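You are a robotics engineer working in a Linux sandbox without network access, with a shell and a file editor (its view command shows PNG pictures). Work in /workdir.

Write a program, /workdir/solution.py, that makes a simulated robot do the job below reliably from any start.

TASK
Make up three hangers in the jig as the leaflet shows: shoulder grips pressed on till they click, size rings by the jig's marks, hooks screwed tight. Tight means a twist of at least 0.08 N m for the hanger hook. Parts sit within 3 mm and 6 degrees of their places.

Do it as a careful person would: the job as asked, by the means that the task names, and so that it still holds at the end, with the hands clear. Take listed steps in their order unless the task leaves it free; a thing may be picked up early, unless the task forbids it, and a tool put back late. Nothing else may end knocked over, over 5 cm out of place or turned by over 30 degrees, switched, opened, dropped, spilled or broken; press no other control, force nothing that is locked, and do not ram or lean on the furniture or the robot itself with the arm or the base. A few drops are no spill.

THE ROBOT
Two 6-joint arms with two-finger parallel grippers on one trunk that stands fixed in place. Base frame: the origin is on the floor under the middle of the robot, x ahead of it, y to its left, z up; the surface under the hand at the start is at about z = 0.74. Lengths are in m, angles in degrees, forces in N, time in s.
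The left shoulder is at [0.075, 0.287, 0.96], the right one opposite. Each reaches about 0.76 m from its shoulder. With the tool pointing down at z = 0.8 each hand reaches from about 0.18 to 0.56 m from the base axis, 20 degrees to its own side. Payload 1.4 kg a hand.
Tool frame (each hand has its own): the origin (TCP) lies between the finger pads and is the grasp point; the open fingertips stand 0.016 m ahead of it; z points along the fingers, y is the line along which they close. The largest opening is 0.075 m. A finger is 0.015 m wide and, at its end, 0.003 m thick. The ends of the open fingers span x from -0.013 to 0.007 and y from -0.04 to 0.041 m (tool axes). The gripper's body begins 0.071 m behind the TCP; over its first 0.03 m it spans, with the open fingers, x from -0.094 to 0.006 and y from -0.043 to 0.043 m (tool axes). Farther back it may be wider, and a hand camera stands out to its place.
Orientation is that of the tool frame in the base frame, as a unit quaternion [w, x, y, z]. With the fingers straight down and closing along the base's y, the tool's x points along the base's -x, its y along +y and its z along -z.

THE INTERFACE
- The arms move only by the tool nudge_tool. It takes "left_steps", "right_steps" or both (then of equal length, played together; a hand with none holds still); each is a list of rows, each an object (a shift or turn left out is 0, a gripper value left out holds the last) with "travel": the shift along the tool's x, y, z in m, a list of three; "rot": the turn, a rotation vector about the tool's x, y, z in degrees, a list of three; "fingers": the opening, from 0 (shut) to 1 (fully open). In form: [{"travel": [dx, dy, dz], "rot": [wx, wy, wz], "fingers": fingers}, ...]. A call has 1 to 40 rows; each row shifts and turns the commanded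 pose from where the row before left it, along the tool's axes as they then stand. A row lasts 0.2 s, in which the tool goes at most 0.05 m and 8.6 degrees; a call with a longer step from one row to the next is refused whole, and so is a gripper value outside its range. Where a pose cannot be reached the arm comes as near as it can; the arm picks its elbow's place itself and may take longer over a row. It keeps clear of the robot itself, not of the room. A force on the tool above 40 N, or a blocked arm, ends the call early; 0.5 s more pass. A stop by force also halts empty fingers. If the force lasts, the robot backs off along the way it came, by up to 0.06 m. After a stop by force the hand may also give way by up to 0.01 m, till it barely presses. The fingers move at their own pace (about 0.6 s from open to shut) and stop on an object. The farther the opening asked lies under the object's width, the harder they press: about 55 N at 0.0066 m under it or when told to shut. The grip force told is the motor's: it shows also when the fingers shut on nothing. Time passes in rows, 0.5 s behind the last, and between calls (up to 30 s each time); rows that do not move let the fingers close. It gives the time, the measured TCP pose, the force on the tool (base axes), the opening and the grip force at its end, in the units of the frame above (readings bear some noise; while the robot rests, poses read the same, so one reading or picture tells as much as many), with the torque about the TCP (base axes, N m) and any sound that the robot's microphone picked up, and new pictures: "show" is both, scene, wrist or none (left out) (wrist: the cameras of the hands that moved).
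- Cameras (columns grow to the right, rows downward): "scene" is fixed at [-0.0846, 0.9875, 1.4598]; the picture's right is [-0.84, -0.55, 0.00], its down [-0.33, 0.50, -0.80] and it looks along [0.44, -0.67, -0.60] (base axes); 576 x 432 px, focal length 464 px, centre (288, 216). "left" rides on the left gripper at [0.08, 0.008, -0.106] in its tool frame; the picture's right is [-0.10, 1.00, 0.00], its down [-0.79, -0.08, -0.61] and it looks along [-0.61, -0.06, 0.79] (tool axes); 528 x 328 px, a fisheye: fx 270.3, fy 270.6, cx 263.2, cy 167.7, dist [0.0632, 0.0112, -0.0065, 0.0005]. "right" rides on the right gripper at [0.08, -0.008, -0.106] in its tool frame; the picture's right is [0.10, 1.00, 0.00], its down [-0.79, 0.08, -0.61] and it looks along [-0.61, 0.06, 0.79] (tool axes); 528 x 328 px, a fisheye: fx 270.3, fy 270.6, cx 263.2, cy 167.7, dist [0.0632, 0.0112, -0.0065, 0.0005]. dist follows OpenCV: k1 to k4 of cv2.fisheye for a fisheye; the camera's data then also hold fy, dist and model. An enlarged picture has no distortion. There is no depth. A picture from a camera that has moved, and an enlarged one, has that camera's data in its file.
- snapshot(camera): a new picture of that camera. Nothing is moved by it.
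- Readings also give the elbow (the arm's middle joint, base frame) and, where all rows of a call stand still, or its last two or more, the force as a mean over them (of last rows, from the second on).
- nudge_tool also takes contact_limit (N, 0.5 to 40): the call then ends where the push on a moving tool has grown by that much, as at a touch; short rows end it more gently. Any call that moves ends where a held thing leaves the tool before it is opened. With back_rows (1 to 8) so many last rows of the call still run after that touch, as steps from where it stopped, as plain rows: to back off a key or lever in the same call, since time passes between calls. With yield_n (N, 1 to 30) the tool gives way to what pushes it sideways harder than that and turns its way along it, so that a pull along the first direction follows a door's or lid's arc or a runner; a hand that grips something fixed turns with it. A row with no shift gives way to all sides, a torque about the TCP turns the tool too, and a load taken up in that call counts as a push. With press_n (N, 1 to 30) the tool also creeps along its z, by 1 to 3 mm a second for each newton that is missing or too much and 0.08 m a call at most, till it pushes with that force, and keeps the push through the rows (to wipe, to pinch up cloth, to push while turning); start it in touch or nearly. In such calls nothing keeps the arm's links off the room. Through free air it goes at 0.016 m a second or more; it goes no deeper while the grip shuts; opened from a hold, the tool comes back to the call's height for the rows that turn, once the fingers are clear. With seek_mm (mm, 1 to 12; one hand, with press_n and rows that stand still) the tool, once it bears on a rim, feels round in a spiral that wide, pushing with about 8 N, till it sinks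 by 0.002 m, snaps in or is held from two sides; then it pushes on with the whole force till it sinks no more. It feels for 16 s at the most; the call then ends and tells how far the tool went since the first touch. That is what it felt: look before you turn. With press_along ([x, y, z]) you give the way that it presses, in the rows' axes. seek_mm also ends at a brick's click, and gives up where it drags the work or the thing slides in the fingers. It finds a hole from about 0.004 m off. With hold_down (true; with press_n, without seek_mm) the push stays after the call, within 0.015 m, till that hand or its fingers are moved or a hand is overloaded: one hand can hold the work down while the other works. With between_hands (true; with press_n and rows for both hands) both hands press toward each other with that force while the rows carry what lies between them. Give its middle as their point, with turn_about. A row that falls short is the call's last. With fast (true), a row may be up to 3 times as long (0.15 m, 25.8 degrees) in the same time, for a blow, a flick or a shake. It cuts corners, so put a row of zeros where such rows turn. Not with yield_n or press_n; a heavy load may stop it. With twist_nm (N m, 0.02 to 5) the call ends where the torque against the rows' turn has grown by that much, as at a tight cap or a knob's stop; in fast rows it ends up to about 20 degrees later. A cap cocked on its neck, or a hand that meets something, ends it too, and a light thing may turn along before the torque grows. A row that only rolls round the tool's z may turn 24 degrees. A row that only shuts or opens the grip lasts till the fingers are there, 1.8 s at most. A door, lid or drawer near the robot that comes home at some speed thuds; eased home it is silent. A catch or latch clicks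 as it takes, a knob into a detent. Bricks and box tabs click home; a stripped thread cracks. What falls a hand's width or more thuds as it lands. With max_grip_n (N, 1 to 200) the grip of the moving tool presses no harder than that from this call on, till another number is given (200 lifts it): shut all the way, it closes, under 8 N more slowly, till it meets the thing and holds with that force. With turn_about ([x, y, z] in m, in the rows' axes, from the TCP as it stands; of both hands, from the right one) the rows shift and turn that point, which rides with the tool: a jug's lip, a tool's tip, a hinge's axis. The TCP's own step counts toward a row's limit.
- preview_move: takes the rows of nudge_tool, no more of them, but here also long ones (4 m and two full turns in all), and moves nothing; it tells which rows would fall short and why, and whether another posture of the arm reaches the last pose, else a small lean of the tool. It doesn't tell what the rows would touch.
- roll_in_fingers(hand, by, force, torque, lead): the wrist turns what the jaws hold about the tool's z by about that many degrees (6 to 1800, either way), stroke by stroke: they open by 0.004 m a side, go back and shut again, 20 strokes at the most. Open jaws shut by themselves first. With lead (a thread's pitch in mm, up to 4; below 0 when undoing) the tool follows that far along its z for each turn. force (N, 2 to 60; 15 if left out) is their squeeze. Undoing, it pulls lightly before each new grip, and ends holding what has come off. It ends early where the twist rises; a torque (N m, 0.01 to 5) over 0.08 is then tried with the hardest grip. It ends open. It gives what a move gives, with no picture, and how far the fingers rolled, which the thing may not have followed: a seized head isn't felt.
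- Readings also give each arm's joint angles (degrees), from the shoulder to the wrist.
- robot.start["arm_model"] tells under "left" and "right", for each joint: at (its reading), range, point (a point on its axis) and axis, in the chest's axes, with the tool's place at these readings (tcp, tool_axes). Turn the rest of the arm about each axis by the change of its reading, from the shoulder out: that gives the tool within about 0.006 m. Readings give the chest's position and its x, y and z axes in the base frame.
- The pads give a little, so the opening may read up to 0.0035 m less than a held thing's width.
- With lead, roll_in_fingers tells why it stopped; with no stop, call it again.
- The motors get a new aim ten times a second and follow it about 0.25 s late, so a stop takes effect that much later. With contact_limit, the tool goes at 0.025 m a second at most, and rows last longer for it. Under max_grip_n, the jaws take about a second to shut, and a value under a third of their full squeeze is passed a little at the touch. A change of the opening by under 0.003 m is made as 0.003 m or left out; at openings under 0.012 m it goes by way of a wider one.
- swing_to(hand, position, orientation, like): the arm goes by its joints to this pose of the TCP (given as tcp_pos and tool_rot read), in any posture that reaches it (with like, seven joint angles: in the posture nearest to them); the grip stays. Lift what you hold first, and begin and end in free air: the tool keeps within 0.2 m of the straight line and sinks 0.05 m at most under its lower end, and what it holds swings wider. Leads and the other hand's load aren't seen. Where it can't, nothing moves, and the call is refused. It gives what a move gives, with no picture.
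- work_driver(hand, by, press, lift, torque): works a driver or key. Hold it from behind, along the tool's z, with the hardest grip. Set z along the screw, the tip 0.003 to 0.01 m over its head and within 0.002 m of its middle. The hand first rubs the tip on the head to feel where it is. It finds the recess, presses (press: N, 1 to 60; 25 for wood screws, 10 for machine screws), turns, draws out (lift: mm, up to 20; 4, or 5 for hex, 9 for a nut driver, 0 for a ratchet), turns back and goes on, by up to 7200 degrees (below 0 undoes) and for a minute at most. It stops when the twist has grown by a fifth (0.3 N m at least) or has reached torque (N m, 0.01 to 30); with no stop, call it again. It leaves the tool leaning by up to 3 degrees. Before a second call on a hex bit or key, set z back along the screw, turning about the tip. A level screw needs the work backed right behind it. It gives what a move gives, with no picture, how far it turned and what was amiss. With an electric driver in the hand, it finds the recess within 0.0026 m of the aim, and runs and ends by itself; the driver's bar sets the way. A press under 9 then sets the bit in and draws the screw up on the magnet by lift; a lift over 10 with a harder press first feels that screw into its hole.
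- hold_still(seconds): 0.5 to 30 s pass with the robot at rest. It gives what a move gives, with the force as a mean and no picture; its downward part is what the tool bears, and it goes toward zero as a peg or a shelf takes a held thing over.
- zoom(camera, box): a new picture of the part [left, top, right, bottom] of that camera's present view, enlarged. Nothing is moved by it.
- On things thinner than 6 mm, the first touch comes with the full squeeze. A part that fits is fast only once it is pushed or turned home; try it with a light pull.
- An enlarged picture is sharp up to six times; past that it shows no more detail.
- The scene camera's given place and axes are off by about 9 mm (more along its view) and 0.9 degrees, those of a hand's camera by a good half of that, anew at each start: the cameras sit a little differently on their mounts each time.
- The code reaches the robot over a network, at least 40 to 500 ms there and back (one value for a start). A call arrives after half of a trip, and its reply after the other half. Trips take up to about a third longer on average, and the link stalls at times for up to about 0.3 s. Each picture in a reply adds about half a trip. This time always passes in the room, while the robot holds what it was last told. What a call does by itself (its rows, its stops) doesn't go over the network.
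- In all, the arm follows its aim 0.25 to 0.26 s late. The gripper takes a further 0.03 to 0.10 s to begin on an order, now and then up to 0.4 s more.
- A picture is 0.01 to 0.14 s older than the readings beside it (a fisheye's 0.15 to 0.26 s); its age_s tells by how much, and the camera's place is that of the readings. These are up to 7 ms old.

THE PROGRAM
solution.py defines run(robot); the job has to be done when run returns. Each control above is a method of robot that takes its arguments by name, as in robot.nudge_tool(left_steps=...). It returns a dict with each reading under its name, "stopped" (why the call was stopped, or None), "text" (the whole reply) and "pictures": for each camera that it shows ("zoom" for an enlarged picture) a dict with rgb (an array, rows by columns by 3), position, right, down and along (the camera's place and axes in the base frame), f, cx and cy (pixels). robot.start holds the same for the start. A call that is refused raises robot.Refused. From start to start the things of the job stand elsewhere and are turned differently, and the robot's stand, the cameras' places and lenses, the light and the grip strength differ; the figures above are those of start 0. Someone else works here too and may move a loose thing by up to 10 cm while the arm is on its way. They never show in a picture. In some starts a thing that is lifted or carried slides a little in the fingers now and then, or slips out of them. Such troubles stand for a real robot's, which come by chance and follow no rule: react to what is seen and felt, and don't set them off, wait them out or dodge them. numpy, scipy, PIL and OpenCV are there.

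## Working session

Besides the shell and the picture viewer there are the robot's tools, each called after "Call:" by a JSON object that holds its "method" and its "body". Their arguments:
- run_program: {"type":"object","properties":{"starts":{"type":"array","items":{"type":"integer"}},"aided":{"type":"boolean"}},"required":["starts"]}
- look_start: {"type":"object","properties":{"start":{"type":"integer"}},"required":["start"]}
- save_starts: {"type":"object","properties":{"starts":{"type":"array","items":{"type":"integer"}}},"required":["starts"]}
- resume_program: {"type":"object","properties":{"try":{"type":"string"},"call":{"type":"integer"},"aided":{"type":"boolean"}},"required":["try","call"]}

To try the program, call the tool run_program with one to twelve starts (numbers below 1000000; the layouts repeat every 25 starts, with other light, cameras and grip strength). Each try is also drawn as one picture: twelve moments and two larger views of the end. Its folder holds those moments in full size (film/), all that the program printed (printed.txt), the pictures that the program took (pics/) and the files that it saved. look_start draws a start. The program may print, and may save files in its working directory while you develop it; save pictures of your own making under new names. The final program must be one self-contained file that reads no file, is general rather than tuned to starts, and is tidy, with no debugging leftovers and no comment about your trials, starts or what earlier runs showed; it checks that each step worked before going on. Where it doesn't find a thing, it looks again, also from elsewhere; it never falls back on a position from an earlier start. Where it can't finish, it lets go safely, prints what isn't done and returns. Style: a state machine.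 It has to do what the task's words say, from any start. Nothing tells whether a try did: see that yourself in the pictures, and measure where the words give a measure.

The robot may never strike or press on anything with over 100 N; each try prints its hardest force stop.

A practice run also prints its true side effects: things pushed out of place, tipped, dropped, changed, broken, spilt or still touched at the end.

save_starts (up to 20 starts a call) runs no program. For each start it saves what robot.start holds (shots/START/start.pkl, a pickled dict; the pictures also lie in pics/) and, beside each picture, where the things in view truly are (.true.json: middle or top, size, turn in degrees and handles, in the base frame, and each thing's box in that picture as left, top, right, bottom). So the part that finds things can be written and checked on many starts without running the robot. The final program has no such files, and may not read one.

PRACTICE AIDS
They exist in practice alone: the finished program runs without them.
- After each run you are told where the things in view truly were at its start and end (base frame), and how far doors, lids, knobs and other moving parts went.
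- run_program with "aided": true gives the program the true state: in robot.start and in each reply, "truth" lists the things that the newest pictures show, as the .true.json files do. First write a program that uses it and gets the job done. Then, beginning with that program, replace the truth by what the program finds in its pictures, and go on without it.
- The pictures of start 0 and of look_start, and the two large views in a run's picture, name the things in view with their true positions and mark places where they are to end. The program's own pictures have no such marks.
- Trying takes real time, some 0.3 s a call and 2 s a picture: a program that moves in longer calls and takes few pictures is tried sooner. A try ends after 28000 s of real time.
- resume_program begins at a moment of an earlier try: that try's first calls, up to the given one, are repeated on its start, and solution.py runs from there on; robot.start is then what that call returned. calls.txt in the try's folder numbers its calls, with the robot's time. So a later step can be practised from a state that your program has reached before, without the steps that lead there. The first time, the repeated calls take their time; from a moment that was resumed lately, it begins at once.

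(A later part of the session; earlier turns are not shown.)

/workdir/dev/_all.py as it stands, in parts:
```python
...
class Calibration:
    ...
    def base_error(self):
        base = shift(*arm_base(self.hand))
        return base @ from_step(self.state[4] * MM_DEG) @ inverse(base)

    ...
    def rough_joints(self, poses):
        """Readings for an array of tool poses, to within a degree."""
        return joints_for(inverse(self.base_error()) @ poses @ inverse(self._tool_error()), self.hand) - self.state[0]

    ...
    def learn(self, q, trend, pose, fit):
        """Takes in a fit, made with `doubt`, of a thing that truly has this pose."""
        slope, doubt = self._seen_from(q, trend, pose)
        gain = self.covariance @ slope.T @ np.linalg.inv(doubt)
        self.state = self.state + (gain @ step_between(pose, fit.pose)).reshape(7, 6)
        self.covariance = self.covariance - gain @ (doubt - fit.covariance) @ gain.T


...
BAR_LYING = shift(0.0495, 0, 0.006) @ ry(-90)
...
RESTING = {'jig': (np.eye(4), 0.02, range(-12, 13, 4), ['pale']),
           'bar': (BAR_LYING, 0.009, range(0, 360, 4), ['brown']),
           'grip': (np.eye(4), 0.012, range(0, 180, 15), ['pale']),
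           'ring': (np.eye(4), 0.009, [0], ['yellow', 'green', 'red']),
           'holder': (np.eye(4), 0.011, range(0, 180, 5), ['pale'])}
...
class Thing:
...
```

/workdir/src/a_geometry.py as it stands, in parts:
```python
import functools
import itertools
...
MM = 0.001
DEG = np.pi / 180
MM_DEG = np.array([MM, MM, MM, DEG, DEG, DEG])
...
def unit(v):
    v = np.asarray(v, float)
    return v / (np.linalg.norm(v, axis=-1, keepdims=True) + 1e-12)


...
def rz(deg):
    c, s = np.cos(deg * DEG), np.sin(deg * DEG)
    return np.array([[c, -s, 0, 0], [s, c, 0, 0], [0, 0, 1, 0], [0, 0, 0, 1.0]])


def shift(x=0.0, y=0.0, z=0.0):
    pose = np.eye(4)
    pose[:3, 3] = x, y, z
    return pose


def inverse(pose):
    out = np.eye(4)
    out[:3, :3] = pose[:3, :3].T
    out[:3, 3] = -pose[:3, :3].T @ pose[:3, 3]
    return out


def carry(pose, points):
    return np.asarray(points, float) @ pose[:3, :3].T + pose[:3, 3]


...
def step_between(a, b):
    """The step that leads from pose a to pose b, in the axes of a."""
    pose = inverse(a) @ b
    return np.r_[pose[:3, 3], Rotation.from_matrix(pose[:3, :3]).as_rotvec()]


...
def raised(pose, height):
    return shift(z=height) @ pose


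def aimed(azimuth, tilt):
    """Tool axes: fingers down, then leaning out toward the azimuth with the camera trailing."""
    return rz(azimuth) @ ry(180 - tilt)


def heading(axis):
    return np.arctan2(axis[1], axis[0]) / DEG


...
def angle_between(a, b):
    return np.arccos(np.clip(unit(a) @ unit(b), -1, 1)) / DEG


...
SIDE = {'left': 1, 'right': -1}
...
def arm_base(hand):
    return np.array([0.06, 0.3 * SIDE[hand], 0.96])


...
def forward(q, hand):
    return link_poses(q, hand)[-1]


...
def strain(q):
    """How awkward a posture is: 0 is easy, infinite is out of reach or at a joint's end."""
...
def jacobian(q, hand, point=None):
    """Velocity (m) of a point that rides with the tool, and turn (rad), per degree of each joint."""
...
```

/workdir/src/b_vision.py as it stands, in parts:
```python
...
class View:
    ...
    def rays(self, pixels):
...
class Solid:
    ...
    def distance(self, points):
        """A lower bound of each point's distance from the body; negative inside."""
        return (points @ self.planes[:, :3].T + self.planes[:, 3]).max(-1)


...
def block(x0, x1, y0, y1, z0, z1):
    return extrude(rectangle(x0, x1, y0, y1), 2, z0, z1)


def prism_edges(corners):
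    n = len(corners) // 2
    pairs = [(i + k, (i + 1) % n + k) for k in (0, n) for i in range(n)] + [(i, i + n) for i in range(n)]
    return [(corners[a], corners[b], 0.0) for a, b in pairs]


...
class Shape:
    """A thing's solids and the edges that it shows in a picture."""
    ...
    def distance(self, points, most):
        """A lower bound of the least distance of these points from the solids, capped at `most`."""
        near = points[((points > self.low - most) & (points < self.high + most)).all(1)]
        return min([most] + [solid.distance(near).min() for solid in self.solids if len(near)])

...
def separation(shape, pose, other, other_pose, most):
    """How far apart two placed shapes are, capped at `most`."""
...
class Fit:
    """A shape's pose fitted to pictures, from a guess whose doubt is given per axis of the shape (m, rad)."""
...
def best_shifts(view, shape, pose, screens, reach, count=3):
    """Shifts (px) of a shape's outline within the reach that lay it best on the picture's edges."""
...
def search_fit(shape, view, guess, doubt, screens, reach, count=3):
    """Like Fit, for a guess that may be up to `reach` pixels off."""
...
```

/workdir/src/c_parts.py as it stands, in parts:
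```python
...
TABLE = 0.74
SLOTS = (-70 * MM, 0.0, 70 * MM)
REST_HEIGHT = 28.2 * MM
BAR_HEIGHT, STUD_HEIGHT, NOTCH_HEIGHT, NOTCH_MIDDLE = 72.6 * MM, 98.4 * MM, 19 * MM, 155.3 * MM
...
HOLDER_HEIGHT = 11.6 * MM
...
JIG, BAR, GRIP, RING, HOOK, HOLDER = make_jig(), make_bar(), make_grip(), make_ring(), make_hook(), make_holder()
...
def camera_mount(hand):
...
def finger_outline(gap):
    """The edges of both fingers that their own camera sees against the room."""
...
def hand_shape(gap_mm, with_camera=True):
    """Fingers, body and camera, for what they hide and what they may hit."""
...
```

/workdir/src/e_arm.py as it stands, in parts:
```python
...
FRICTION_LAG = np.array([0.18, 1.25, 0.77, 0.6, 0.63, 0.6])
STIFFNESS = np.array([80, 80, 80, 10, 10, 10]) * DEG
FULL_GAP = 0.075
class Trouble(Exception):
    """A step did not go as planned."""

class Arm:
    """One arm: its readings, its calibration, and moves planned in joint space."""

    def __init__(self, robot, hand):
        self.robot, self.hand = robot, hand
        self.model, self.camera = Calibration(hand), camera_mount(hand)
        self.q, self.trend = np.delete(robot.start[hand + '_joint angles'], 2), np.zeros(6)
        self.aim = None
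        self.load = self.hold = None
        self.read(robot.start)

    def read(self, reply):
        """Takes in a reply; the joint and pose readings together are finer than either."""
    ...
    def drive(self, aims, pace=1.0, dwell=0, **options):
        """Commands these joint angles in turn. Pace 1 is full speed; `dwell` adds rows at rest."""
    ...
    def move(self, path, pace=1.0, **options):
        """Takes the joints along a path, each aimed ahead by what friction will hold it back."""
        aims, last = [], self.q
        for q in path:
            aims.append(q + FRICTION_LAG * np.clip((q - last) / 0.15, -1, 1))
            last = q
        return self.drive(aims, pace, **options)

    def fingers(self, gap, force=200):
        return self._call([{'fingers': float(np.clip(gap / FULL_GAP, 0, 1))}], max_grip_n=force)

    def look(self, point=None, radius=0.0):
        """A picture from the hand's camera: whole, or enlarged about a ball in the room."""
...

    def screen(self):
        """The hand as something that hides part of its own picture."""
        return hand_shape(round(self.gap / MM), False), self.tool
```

```bash
cd /workdir && python3 - <<'EOF'
s=open('src/e_arm.py').read()
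s=s.replace('''    def fingers(self''','''    def settle(self, goal, tolerance, point=np.zeros(3), tries=14):
        """Nudges single joints till the tool has the goal pose. The tolerance (mm, degrees) is in the
        room's axes and holds for a point that rides with the tool. Tells whether it got there."""
        for attempt in range(tries + 1):
            tool = self.tool
            here = carry(tool, point)
            miss = np.r_[carry(goal, point) - here, tool[:3, :3] @ step_between(tool, goal)[3:]] / MM_DEG / tolerance
            if abs(miss).max() <= 1 or attempt == tries:
                return abs(miss).max() <= 1
            slope = jacobian(self.q, self.hand, carry(forward(self.q, self.hand), point))
            self.nudge(best_nudge(slope / (MM_DEG * tolerance)[:, None], miss))

    def nudge(self, change):
        """Pushes joints just past their friction and lets go again; learns how hard to push."""
        start, way, joints = self.q, np.sign(change), np.arange(6)
        side = (way > 0).astype(int)
        self.drive([start + change + way * self.breakaway[side, joints]] * 3 + [start + change])
        short = np.clip(way * (start + change - self.q), -0.4, 0.4)
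        stuck = abs(self.q - start) < 0.4 * abs(change)
        self.breakaway[side, joints] += 0.3 * short + 0.06 * stuck
        self.breakaway = np.clip(self.breakaway, 0, FRICTION_LAG + 1.0)

    def fingers(self''')
s=s.replace('''class Arm:
''','''def best_nudge(slope, miss):
    """The joint changes that best undo a miss, given that each joint that moves lands a little off."""
    choices = []
    for used in itertools.product((0.0, 1.0), repeat=6):
        part = slope * used
        change = np.linalg.solve(part.T @ part + 0.05 * np.eye(6), part.T @ miss)
        choices.append((((miss - part @ change) ** 2).sum() + ((part * NUDGE_SCATTER) ** 2).sum(), change))
    return min(choices[1:], key=lambda choice: choice[0])[1]


class Arm:
''')
s=s.replace("STIFFNESS =","NUDGE_SCATTER = np.array([0.06, 0.08, 0.1, 0.06, 0.05, 0.05])\nSTIFFNESS =")
s=s.replace("        self.aim = None\n","        self.aim, self.breakaway = None, np.array([FRICTION_LAG, FRICTION_LAG])\n")
open('src/e_arm.py','w').write(s)
EOF
cat > src/g_cell.py <<'EOF'


# ---------------------------------------------------------------- the work place, and ways through it

def box_shape(*sizes):
    corners = block(*sizes)
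    return Shape([corners], prism_edges(corners), 10 * MM)


LEAFLET = box_shape(215, 360, -220, 230, 0, 275)
TRUNK = Shape([block(-200, 150, -480, 480, 780, 915), block(-20, 130, -380, 380, 915, 1010)])
PARKED = np.array([-35, -25, 95, 60, 90, 0.0])


class Cell:
    """Both arms and all that is known of the things around them."""

    def __init__(self, robot):
        self.robot, self.arms = robot, {hand: Arm(robot, hand) for hand in SIDE}
        self.jig, self.things = None, []

    def of_kind(self, kind):
        return [thing for thing in self.things if thing.kind == kind]

    def obstacles(self, ignore=()):
        fixed = [] if self.jig is None else [(JIG, self.jig.pose), (LEAFLET, self.jig.pose)]
        return fixed + [(thing.shape, thing.pose) for thing in self.things if thing not in ignore]

    def screens(self, arm, ignore=()):
        """What may hide a thing from this arm's camera."""
        load = [] if arm.load is None or arm.load in ignore else [(arm.load.shape, arm.tool @ arm.hold)]
        others = [(thing.shape, thing.pose) for thing in [self.jig] + self.things
                  if thing is not None and thing not in ignore and thing is not arm.load]
        return [arm.screen()] + load + others

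    def clearance(self, arm, q, gap, ignore=(), with_load=True, floor=True, most=0.03):
        """How far the arm, its hand and its load stay from everything at these joint readings."""
        links, trunk = arm.model.links(q), (TRUNK, arm.model.base_error())
        moving = [(hand_shape(round(gap / MM)), links[-1])]
        if arm.load is not None and with_load:
            moving.append((arm.load.shape, links[-1] @ arm.hold))
        obstacles = self.obstacles((*ignore, arm.load)) + [trunk]
        least = min(separation(*part, *obstacle, most) for part in moving for obstacle in obstacles)
        if floor:
            least = min([least] + [carry(pose, shape.points)[:, 2].min() - TABLE for shape, pose in moving])
        joints = [link[:3, 3] for link in links[2:5]]
        limbs = np.vstack([np.linspace(a, b, 6) for a, b in zip(joints, joints[1:])])
        for shape, pose in obstacles + moving[1:]:
            least = min(least, shape.distance(carry(inverse(pose), limbs), most + 0.04) - 0.04)
        upper_arm = np.linspace(links[1][:3, 3], links[2][:3, 3], 8)
        for shape, pose in moving:
            least = min(least, shape.distance(carry(inverse(pose), upper_arm), most + 0.035) - 0.035)
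        return least

    def _way_is_free(self, arm, path, margin):
        for a, b in zip([arm.q] + path, path):
            ends = [self.clearance(arm, q, arm.gap) for q in (a, b)]
            count = int(abs(b - a).max() / 2.5) + 2
            need = np.minimum(margin, np.minimum(*(end - MM + 3 * MM * k for end, k in
                                                   zip(ends, (np.arange(count), np.arange(count)[::-1])))))
            if any(self.clearance(arm, q, arm.gap) < n for q, n in list(zip(np.linspace(a, b, count), need))[1:-1]):
                return False
        return True

    def _lifted(self, arm, q, height):
        """A posture above this one, drawn in toward the shoulder if the arm is too short for it."""
        tool = arm.model.tool(q)
        for inward in (0, 0.03, 0.06, 0.1):
            back = unit(np.r_[(arm_base(arm.hand) - tool[:3, 3])[:2], 0]) * inward
            above = arm.model.rough_joints(shift(*back) @ raised(tool, height))
            if np.isfinite(strain(above)):
                return above
        return q - [0, height / 0.009, 0, 0, 0, 0]

    def travel(self, arm, goal):
        """Takes the arm to these joint readings by a free way."""
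        for height in (0, 0.04, 0.08, 0.13, 0.2):
            up, down = (self._lifted(arm, q, height) for q in (arm.q, goal))
            for path in ([goal],) if height == 0 else ([up, goal], [down, goal], [up, down, goal]):
                if self._way_is_free(arm, path, 0.025):
                    reply = arm.move(path, 1.0 if arm.load is None else 0.6)
                    if reply['stopped']:
                        raise Trouble(f'the {arm.hand} arm was stopped on its way: {reply["stopped"]}')
                    return
        raise Trouble(f'no free way for the {arm.hand} arm')

    def vantage(self, arm, point, distance, steep=25, turn=0):
        """Joint readings that show a point well, seen about `steep` degrees off the vertical."""
        radial = heading(point - arm_base(arm.hand))
        poses, costs = [], []
        for azimuth, slant, far in itertools.product(range(-60, 61, 15), range(-10, 71, 10), (0.85, 1, 1.2, 1.5)):
            eye = aimed(radial + azimuth, slant)
            camera = aimed(radial + azimuth, slant - 23) @ arm.camera
            camera[:3, 3] = point - eye[:3, 2] * distance * far
            poses.append(camera @ inverse(arm.camera))
            costs.append(((azimuth - turn) / 45) ** 2 + ((slant - steep) / 25) ** 2 + 8 * np.log(far) ** 2)
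        joints = arm.model.rough_joints(np.array(poses))
        costs = np.array(costs) + strain(joints)
        for k in np.argsort(costs)[:40]:
            if np.isfinite(costs[k]) and self.clearance(arm, joints[k], arm.gap) > 0.025:
                return joints[k]
        return None

    def view_from_afar(self, arm, point, distance, steep=25, turn=0):
        """Moves the camera to a vantage of the point; tells whether there is one."""
        q = self.vantage(arm, point, distance, steep, turn)
        if q is not None:
            self.travel(arm, q)
            arm.relax()
        return q is not None

    def register(self, arm, view=None, reach=10):
        """Corrects the arm's calibration by a look at the jig; tells whether the jig was seen."""
        view = view or arm.look(self.jig.middle, 0.2)
        doubt = arm.model.doubt(arm.q, arm.trend, self.jig.pose)
        fit = search_fit(JIG, view, self.jig.pose, doubt, self.screens(arm, [self.jig]), reach)
        if fit.support < 0.55 or fit.count < 150:
            return False
        arm.model.learn(arm.q, arm.trend, self.jig.pose, fit)
        view.pose = arm.tool @ arm.camera
        return True
EOF
python3 - <<'EOF'
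s=open('/workdir/src/e_arm.py').read()
s=s.replace('''    def settle(self''','''    def relax(self):
        """Commands the present posture, so that no joint creeps on."""
        return self.drive([self.q])

    def settle(self''')
s=s.replace('''    def screen(self):''','''    def find_camera(self, view):
        """Finds the camera's true place on the hand from where it sees the fingers."""
        view.pose, outline = camera_mount(self.hand), finger_outline(self.gap)
        fits = []
        for depth in (-10 * MM, 0, 10 * MM):
            guess = shift(*view.pose[:3, 2] * depth)
            for middle, offset in best_shifts(view, outline, guess, (), 45, 2):
                start = shift(*(view.rays(middle + offset) - view.rays(middle)) * (0.13 + depth)) @ guess
                fits.append(Fit(outline, [view], np.eye(4), [8 * MM] * 3 + [0.5 * DEG] * 3, (), (6, 4, 2), start))
        best = max(fits, key=lambda fit: fit.support)
        if best.support > 0.7:
            self.camera = inverse(best.pose) @ view.pose
        return best.support > 0.7

    def screen(self):''')
open('/workdir/src/e_arm.py','w').write(s)
EOF
cat > src/h_planning.py <<'EOF'


# ---------------------------------------------------------------- choosing arm and grasp

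FINGER_TIP = np.array([(6.7, 0, 16), (-2.4, 0, 16), (-11.8, 0, 7.5), (-19.1, 0, -2.2), (7.3, 0, -12)]) * MM
OPENING = {'bar': 24 * MM, 'grip': 46 * MM, 'ring': 36 * MM, 'hook': 28 * MM, 'holder': 62 * MM}
HOVER = 30 * MM


def pinch(azimuth, tilt, tip_height, x=0.0):
    """A tool pose whose fingertips end at this height, with their pads about a vertical line at x."""
    pose = aimed(0, tilt)
    pad = carry(pose, [1.5 * MM, 0, 11 * MM])
    return rz(azimuth) @ shift(x - pad[0], 0, tip_height - carry(pose, FINGER_TIP)[:, 2].min()) @ pose


def stud_pinch(azimuth, tilt):
    """A grasp of a lying bar's stud, with the fingers just clear of the wood. In the bar's frame."""
    pose = rz(azimuth) @ pinch(0, tilt, 1.2 * MM)
    tip = carry(pose, FINGER_TIP)
    low = np.vstack([np.linspace(a, b, 20) for a, b in itertools.combinations(tip, 2)])
    nearest = low[low[:, 2] < 13 * MM, 0].max()
    return inverse(BAR_LYING) @ shift(BAR_LYING[0, 3] - BAR_HEIGHT - 3.5 * MM - nearest) @ pose


# Grasps in the thing's frame, each with how unwelcome it is.
SETTING_GRASPS = {
    'bar': [(stud_pinch(180, -tilt), abs(tilt - 28) / 20) for tilt in (32, 28, 24, 20)],
    'grip': [(pinch(azimuth, tilt, 9.5 * MM), (tilt / 45) ** 2) for azimuth in (0, 180) for tilt in range(0, 61, 10)],
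    'ring': [(pinch(azimuth, tilt, 3 * MM), ((tilt - 20) / 35) ** 2) for azimuth in range(0, 360, 15)
             for tilt in range(0, 61, 10)],
}
CARRYING_GRASPS = {
    'bar': [(stud_pinch(azimuth, tilt), (tilt / 45) ** 2) for azimuth in (0, 180) for tilt in range(-30, 51, 10)],
    'grip': [(pinch(azimuth, tilt, 5 * MM), (tilt / 45) ** 2) for azimuth in (0, 180) for tilt in range(-20, 51, 10)],
    'ring': [(pinch(azimuth, tilt, 3 * MM), (tilt / 45) ** 2) for azimuth in range(0, 360, 30)
             for tilt in range(-20, 51, 10)],
}
Transfer = collections.namedtuple('Transfer', 'cost arm grasp goal')


def reach_costs(arm, poses, grasps):
    """Strain of each grasp (columns) of a thing at each pose (rows), there and a little above."""
    tools = np.array(poses)[:, None] @ np.array([grasp for grasp, _ in grasps])
    return np.maximum(*(strain(arm.model.rough_joints(raised(tools, height))) for height in (0, HOVER)))


def hand_is_free(cell, arm, thing, tool, margin=4 * MM):
    return all(cell.clearance(arm, arm.joints(raised(tool, height)), OPENING[thing.kind], [thing], False, False) > margin
               for height in (0, HOVER))


def plan_transfer(cell, thing, start, goals, grasps):
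    """The easiest way for one arm to take a thing from a pose to one of the goals, or None."""
    options = []
    for arm in cell.arms.values():
        costs = reach_costs(arm, [start], grasps) + reach_costs(arm, goals, grasps) + [cost for _, cost in grasps]
        for index in np.argsort(costs, axis=None)[:30]:
            k, g = np.unravel_index(index, costs.shape)
            if np.isfinite(costs[k, g]):
                options.append(Transfer(costs[k, g], arm, grasps[g][0], goals[k]))
    for option in sorted(options, key=lambda option: option.cost):
        if all(hand_is_free(cell, option.arm, thing, pose @ option.grasp) for pose in (start, option.goal)):
            return option
    return None


def free_spot(cell, thing, pose, margin=15 * MM):
    """Whether the thing could lie there, well on the table and clear of all else."""
    on_jig = carry(inverse(cell.jig.pose) @ pose, thing.shape.corners)
    return (on_jig[:, 0].min() > -0.235 and on_jig[:, 0].max() < 0.26 and abs(on_jig[:, 1]).max() < 0.6 and
            all(separation(thing.shape, pose, *other, 2 * margin) > margin for other in cell.obstacles([thing])))


def plan_relay(cell, thing, goals):
    """A transfer to a spot on the table from which the thing can be set at a goal, or None."""
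    rest, _, turns, _ = RESTING[thing.kind]
    spots = [cell.jig.pose @ shift(x, y) @ rz(turn) @ rest for x in np.arange(-0.2, 0.16, 0.03)
             for y in np.arange(-0.54, 0.55, 0.03) if abs(y) > 0.22 or x < -0.13
             for turn in (range(0, 360, 15) if len(turns) > 1 else range(0, 360, 90))]
    carrying, setting = CARRYING_GRASPS[thing.kind], SETTING_GRASPS[thing.kind]
    legs = [np.min([(reach_costs(arm, spots, grasps) + reach_costs(arm, ends, grasps).min(0)
                     + [cost for _, cost in grasps]).min(1) for arm in cell.arms.values()], axis=0)
            for grasps, ends in ((carrying, [thing.pose]), (setting, goals))]
    costs = 0.5 * legs[0] + legs[1] + np.linalg.norm(np.array(spots)[:, :3, 3] - thing.pose[:3, 3], axis=1)
    free = (k for k in np.argsort(costs) if np.isfinite(costs[k]) and free_spot(cell, thing, spots[k]))
    for k in itertools.islice(free, 60):
        if plan_transfer(cell, thing, spots[k], goals, setting):
            transfer = plan_transfer(cell, thing, thing.pose, [spots[k]], carrying)
            if transfer:
                return transfer
    return None
EOF
sed -i 's/^import functools/import collections\nimport functools/' src/a_geometry.py
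cd dev; cat > truthcell.py <<'EOF'
def things_from_truth(T):
    out=[]
    for t in T:
        n=t['name']; x,y,z=t['centre']; yaw=t['yaw']
        if n=='hanger bar' and t['tilt']==90: out.append(Thing('bar',shift(x,y,TABLE)@rz(yaw+90)@BAR_LYING))
        if n=='shoulder grip': out.append(Thing('grip',shift(x,y,TABLE)@rz(yaw-90)))
        if 'ring' in n: out.append(Thing('ring',shift(x,y,TABLE),n.split()[0]))
        if n=='hook holder': out.append(Thing('holder',shift(x,y,TABLE)@rz(yaw+90)))
        if n=='hanger hook': out.append(Thing('hook',shift(x,y,TABLE+HOLDER_HEIGHT)@rz(yaw+180)))
    return out
EOF
cat > t27.py <<'EOF'
from pfit import *
exec(open('truthcell.py').read())
JIGS=[(.4457,.2187),(.596,.068),(.50,.32),(.45,.21),(.46,.20),(.55,.21),(.51,.21),(.455,.37),(.45,.30),(.59,.165),(.515,.215),(.52,.23)]
def cell_for(i):
    class R: start=pickle.load(open(f'../shots/{i}/start.pkl','rb'))
    T={(t['name'],tuple(t['centre'])):t for f in glob.glob(f'../shots/{i}/pics/*.true.json') for t in json.load(open(f))['things']}
    c=Cell(R); c.things=things_from_truth(T.values()); c.jig=Thing('jig',shift(*JIGS[i],TABLE))
    for a in c.arms.values(): a.model.state[4]=[12,-3,-6,0,-.7,0]
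    return c
def desc(p,start): 
    T=start@p.grasp; G=p.goal@p.grasp
    return f"{p.arm.hand[0]} c{p.cost:.1f} t{angle_between(T[:3,2],[0,0,-1]):.0f}>{angle_between(G[:3,2],[0,0,-1]):.0f}"
if __name__=='__main__':
  for i in range(12):
    c=cell_for(i); out=f'{i}:'; t0=time.time(); todo=c.of_kind('bar')
    for slot in SLOTS[::-1][:len(todo)]:
        goals=[c.jig.pose@shift(slot,0,REST_HEIGHT)@rz(a) for a in(0,180)]
        plans=[(plan_transfer(c,b,b.pose,goals,SETTING_GRASPS['bar']),b) for b in todo]; plans=[p for p in plans if p[0]]
        if not plans:
            for b in todo:
                r=plan_relay(c,b,goals)
                if r: break
            if not r: out+=' FAIL'; break
            out+=f' relay({desc(r,b.pose)} {b.middle[:2]}>{carry(r.goal,BAR.middle)[:2]} {heading(r.goal[:3,2]):.0f})'; b.pose=r.goal; plans=[(plan_transfer(c,b,b.pose,goals,SETTING_GRASPS['bar']),b)]
        p,b=min(plans,key=lambda x:x[0].cost); out+=f' [{b.middle[1]:.2f} {desc(p,b.pose)}]'; b.pose=p.goal; todo.remove(b)
    print(out,round(time.time()-t0,1))
EOF
python3 -c "
from t27 import *
c=cell_for(0)
for b in c.of_kind('bar'): print(b.middle,b.pose[:3,0],b.pose[:3,2])
g=BAR_LYING@SETTING_GRASPS['bar'][1][0]; print(g, carry(SETTING_GRASPS['bar'][1][0],FINGER_TIP)/MM)"
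```

```text
[0.42 0.49 0.75] [ 0. -0.  1.] [-0.05  1.    0.  ]
[0.41 0.64 0.75] [-0. -0.  1.] [0.1  0.99 0.  ]
[ 0.41 -0.05  0.75] [-0.  0.  1.] [ 0.05 -1.    0.  ]
[[ 0.88 -0.    0.47 -0.04]
 [-0.   -1.   -0.    0.  ]
 [ 0.47  0.   -0.88  0.02]
 [ 0.    0.    0.    1.  ]] [[ -0.53  -0.    76.1 ]
 [ -4.8    0.    84.13]
 [ -1.71   0.    96.43]
 [  3.43   0.   107.42]
 [ 24.48   0.    88.72]]
```

```bash
cd /workdir && ls -la . src dev runs && wc -l src/*.py
```

```text
.:
total 4176
drwxr-xr-x  8 agent agent    4096 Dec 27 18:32 .
drwxr-xr-x 22 root  root     4096 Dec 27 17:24 ..
-rw-r--r--  1 agent agent     385 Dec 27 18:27 build.py
drwxr-xr-x  2 agent agent    4096 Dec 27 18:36 dev
-rw-r--r--  1 agent agent 1983786 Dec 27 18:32 m.png
-rw-r--r--  1 agent agent 2206320 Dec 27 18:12 m2.png
drwxr-xr-x  2 agent agent    4096 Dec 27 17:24 pics
drwxr-xr-x  9 agent agent    4096 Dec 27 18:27 runs
drwxr-xr-x 14 agent agent    4096 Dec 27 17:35 shots
-rw-r--r--  1 agent agent   33512 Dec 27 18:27 solution.py
drwxr-xr-x  2 agent agent    4096 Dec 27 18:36 src
drwxr-xr-x  3 agent agent    4096 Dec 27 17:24 start0
-rw-r--r--  1 agent agent    1158 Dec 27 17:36 tab.py

dev:
total 57708
drwxr-xr-x 2 agent agent     4096 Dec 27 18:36 .
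drwxr-xr-x 8 agent agent     4096 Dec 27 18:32 ..
-rw-r--r-- 1 agent agent    53711 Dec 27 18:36 _all.py
-rw-r--r-- 1 agent agent     2399 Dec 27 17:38 base0.py
-rw-r--r-- 1 agent agent   105715 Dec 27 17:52 cal0.pkl
-rw-r--r-- 1 agent agent   105715 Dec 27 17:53 cal1.pkl
-rw-r--r-- 1 agent agent     1569 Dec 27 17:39 cam.py
-rw-r--r-- 1 agent agent     2725 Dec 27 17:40 edge.py
-rw-r--r-- 1 agent agent 58661502 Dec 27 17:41 jigfit.pkl
-rw-r--r-- 1 agent agent      706 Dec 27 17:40 jigm.py
-rw-r--r-- 1 agent agent     1759 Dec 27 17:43 kin0.py
-rw-r--r-- 1 agent agent     1433 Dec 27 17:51 lib.py
-rw-r--r-- 1 agent agent      788 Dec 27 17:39 mont.py
-rw-r--r-- 1 agent agent     2628 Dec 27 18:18 pfit.py
-rw-r--r-- 1 agent agent      548 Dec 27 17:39 t1.py
-rw-r--r-- 1 agent agent      516 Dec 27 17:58 t10.py
-rw-r--r-- 1 agent agent      324 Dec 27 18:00 t11.py
-rw-r--r-- 1 agent agent     1484 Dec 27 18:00 t12.py
-rw-r--r-- 1 agent agent     1696 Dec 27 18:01 t13.py
-rw-r--r-- 1 agent agent     2101 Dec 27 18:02 t14.py
-rw-r--r-- 1 agent agent      661 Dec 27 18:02 t15.py
-rw-r--r-- 1 agent agent     1323 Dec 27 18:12 t16.py
-rw-r--r-- 1 agent agent     1633 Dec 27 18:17 t17.py
-rw-r--r-- 1 agent agent     1783 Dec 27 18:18 t18.py
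-rw-r--r-- 1 agent agent      918 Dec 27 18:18 t19.py
-rw-r--r-- 1 agent agent     1321 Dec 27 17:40 t2.py
-rw-r--r-- 1 agent agent     1380 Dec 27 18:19 t20.py
-rw-r--r-- 1 agent agent     1037 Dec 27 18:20 t21.py
-rw-r--r-- 1 agent agent      804 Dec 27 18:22 t22.py
-rw-r--r-- 1 agent agent     1492 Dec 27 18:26 t23.py
-rw-r--r-- 1 agent agent      857 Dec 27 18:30 t24.py
-rw-r--r-- 1 agent agent      654 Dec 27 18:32 t25.py
-rw-r--r-- 1 agent agent     1337 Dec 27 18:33 t26.py
-rw-r--r-- 1 agent agent     1640 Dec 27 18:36 t27.py
-rw-r--r-- 1 agent agent     2679 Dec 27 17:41 t3.py
-rw-r--r-- 1 agent agent     2163 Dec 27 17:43 t4.py
-rw-r--r-- 1 agent agent     2239 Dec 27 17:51 t5.py
-rw-r--r-- 1 agent agent      934 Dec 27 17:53 t6.py
-rw-r--r-- 1 agent agent     2475 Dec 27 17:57 t7.py
-rw-r--r-- 1 agent agent      747 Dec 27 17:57 t8.py
-rw-r--r-- 1 agent agent      136 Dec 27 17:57 t9.py
-rw-r--r-- 1 agent agent      578 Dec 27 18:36 truthcell.py
-rw-r--r-- 1 agent agent      720 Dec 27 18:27 x1.py

runs:
total 36
drwxr-xr-x 9 agent agent 4096 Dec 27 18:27 .
drwxr-xr-x 8 agent agent 4096 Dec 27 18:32 ..
drwxr-xr-x 4 agent agent 4096 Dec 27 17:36 002_start0
drwxr-xr-x 4 agent agent 4096 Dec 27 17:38 003_start0
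drwxr-xr-x 4 agent agent 4096 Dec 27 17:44 004_start0
drwxr-xr-x 4 agent agent 4096 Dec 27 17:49 005_start0
drwxr-xr-x 4 agent agent 4096 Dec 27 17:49 005_start1
drwxr-xr-x 4 agent agent 4096 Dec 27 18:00 006_start0
drwxr-xr-x 4 agent agent 4096 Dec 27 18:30 007_start0

src:
total 76
drwxr-xr-x 2 agent agent  4096 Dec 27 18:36 .
drwxr-xr-x 8 agent agent  4096 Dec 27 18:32 ..
-rw-r--r-- 1 agent agent  6168 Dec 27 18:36 a_geometry.py
-rw-r--r-- 1 agent agent 14246 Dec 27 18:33 b_vision.py
-rw-r--r-- 1 agent agent  5657 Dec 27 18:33 c_parts.py
-rw-r--r-- 1 agent agent  3971 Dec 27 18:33 d_calibration.py
-rw-r--r-- 1 agent agent  7675 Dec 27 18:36 e_arm.py
-rw-r--r-- 1 agent agent  4678 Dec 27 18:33 f_finding.py
-rw-r--r-- 1 agent agent  6304 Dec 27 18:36 g_cell.py
-rw-r--r-- 1 agent agent  5012 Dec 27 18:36 h_planning.py
  177 src/a_geometry.py
  286 src/b_vision.py
  114 src/c_parts.py
   81 src/d_calibration.py
  160 src/e_arm.py
   93 src/f_finding.py
  121 src/g_cell.py
   92 src/h_planning.py
 1124 total
```

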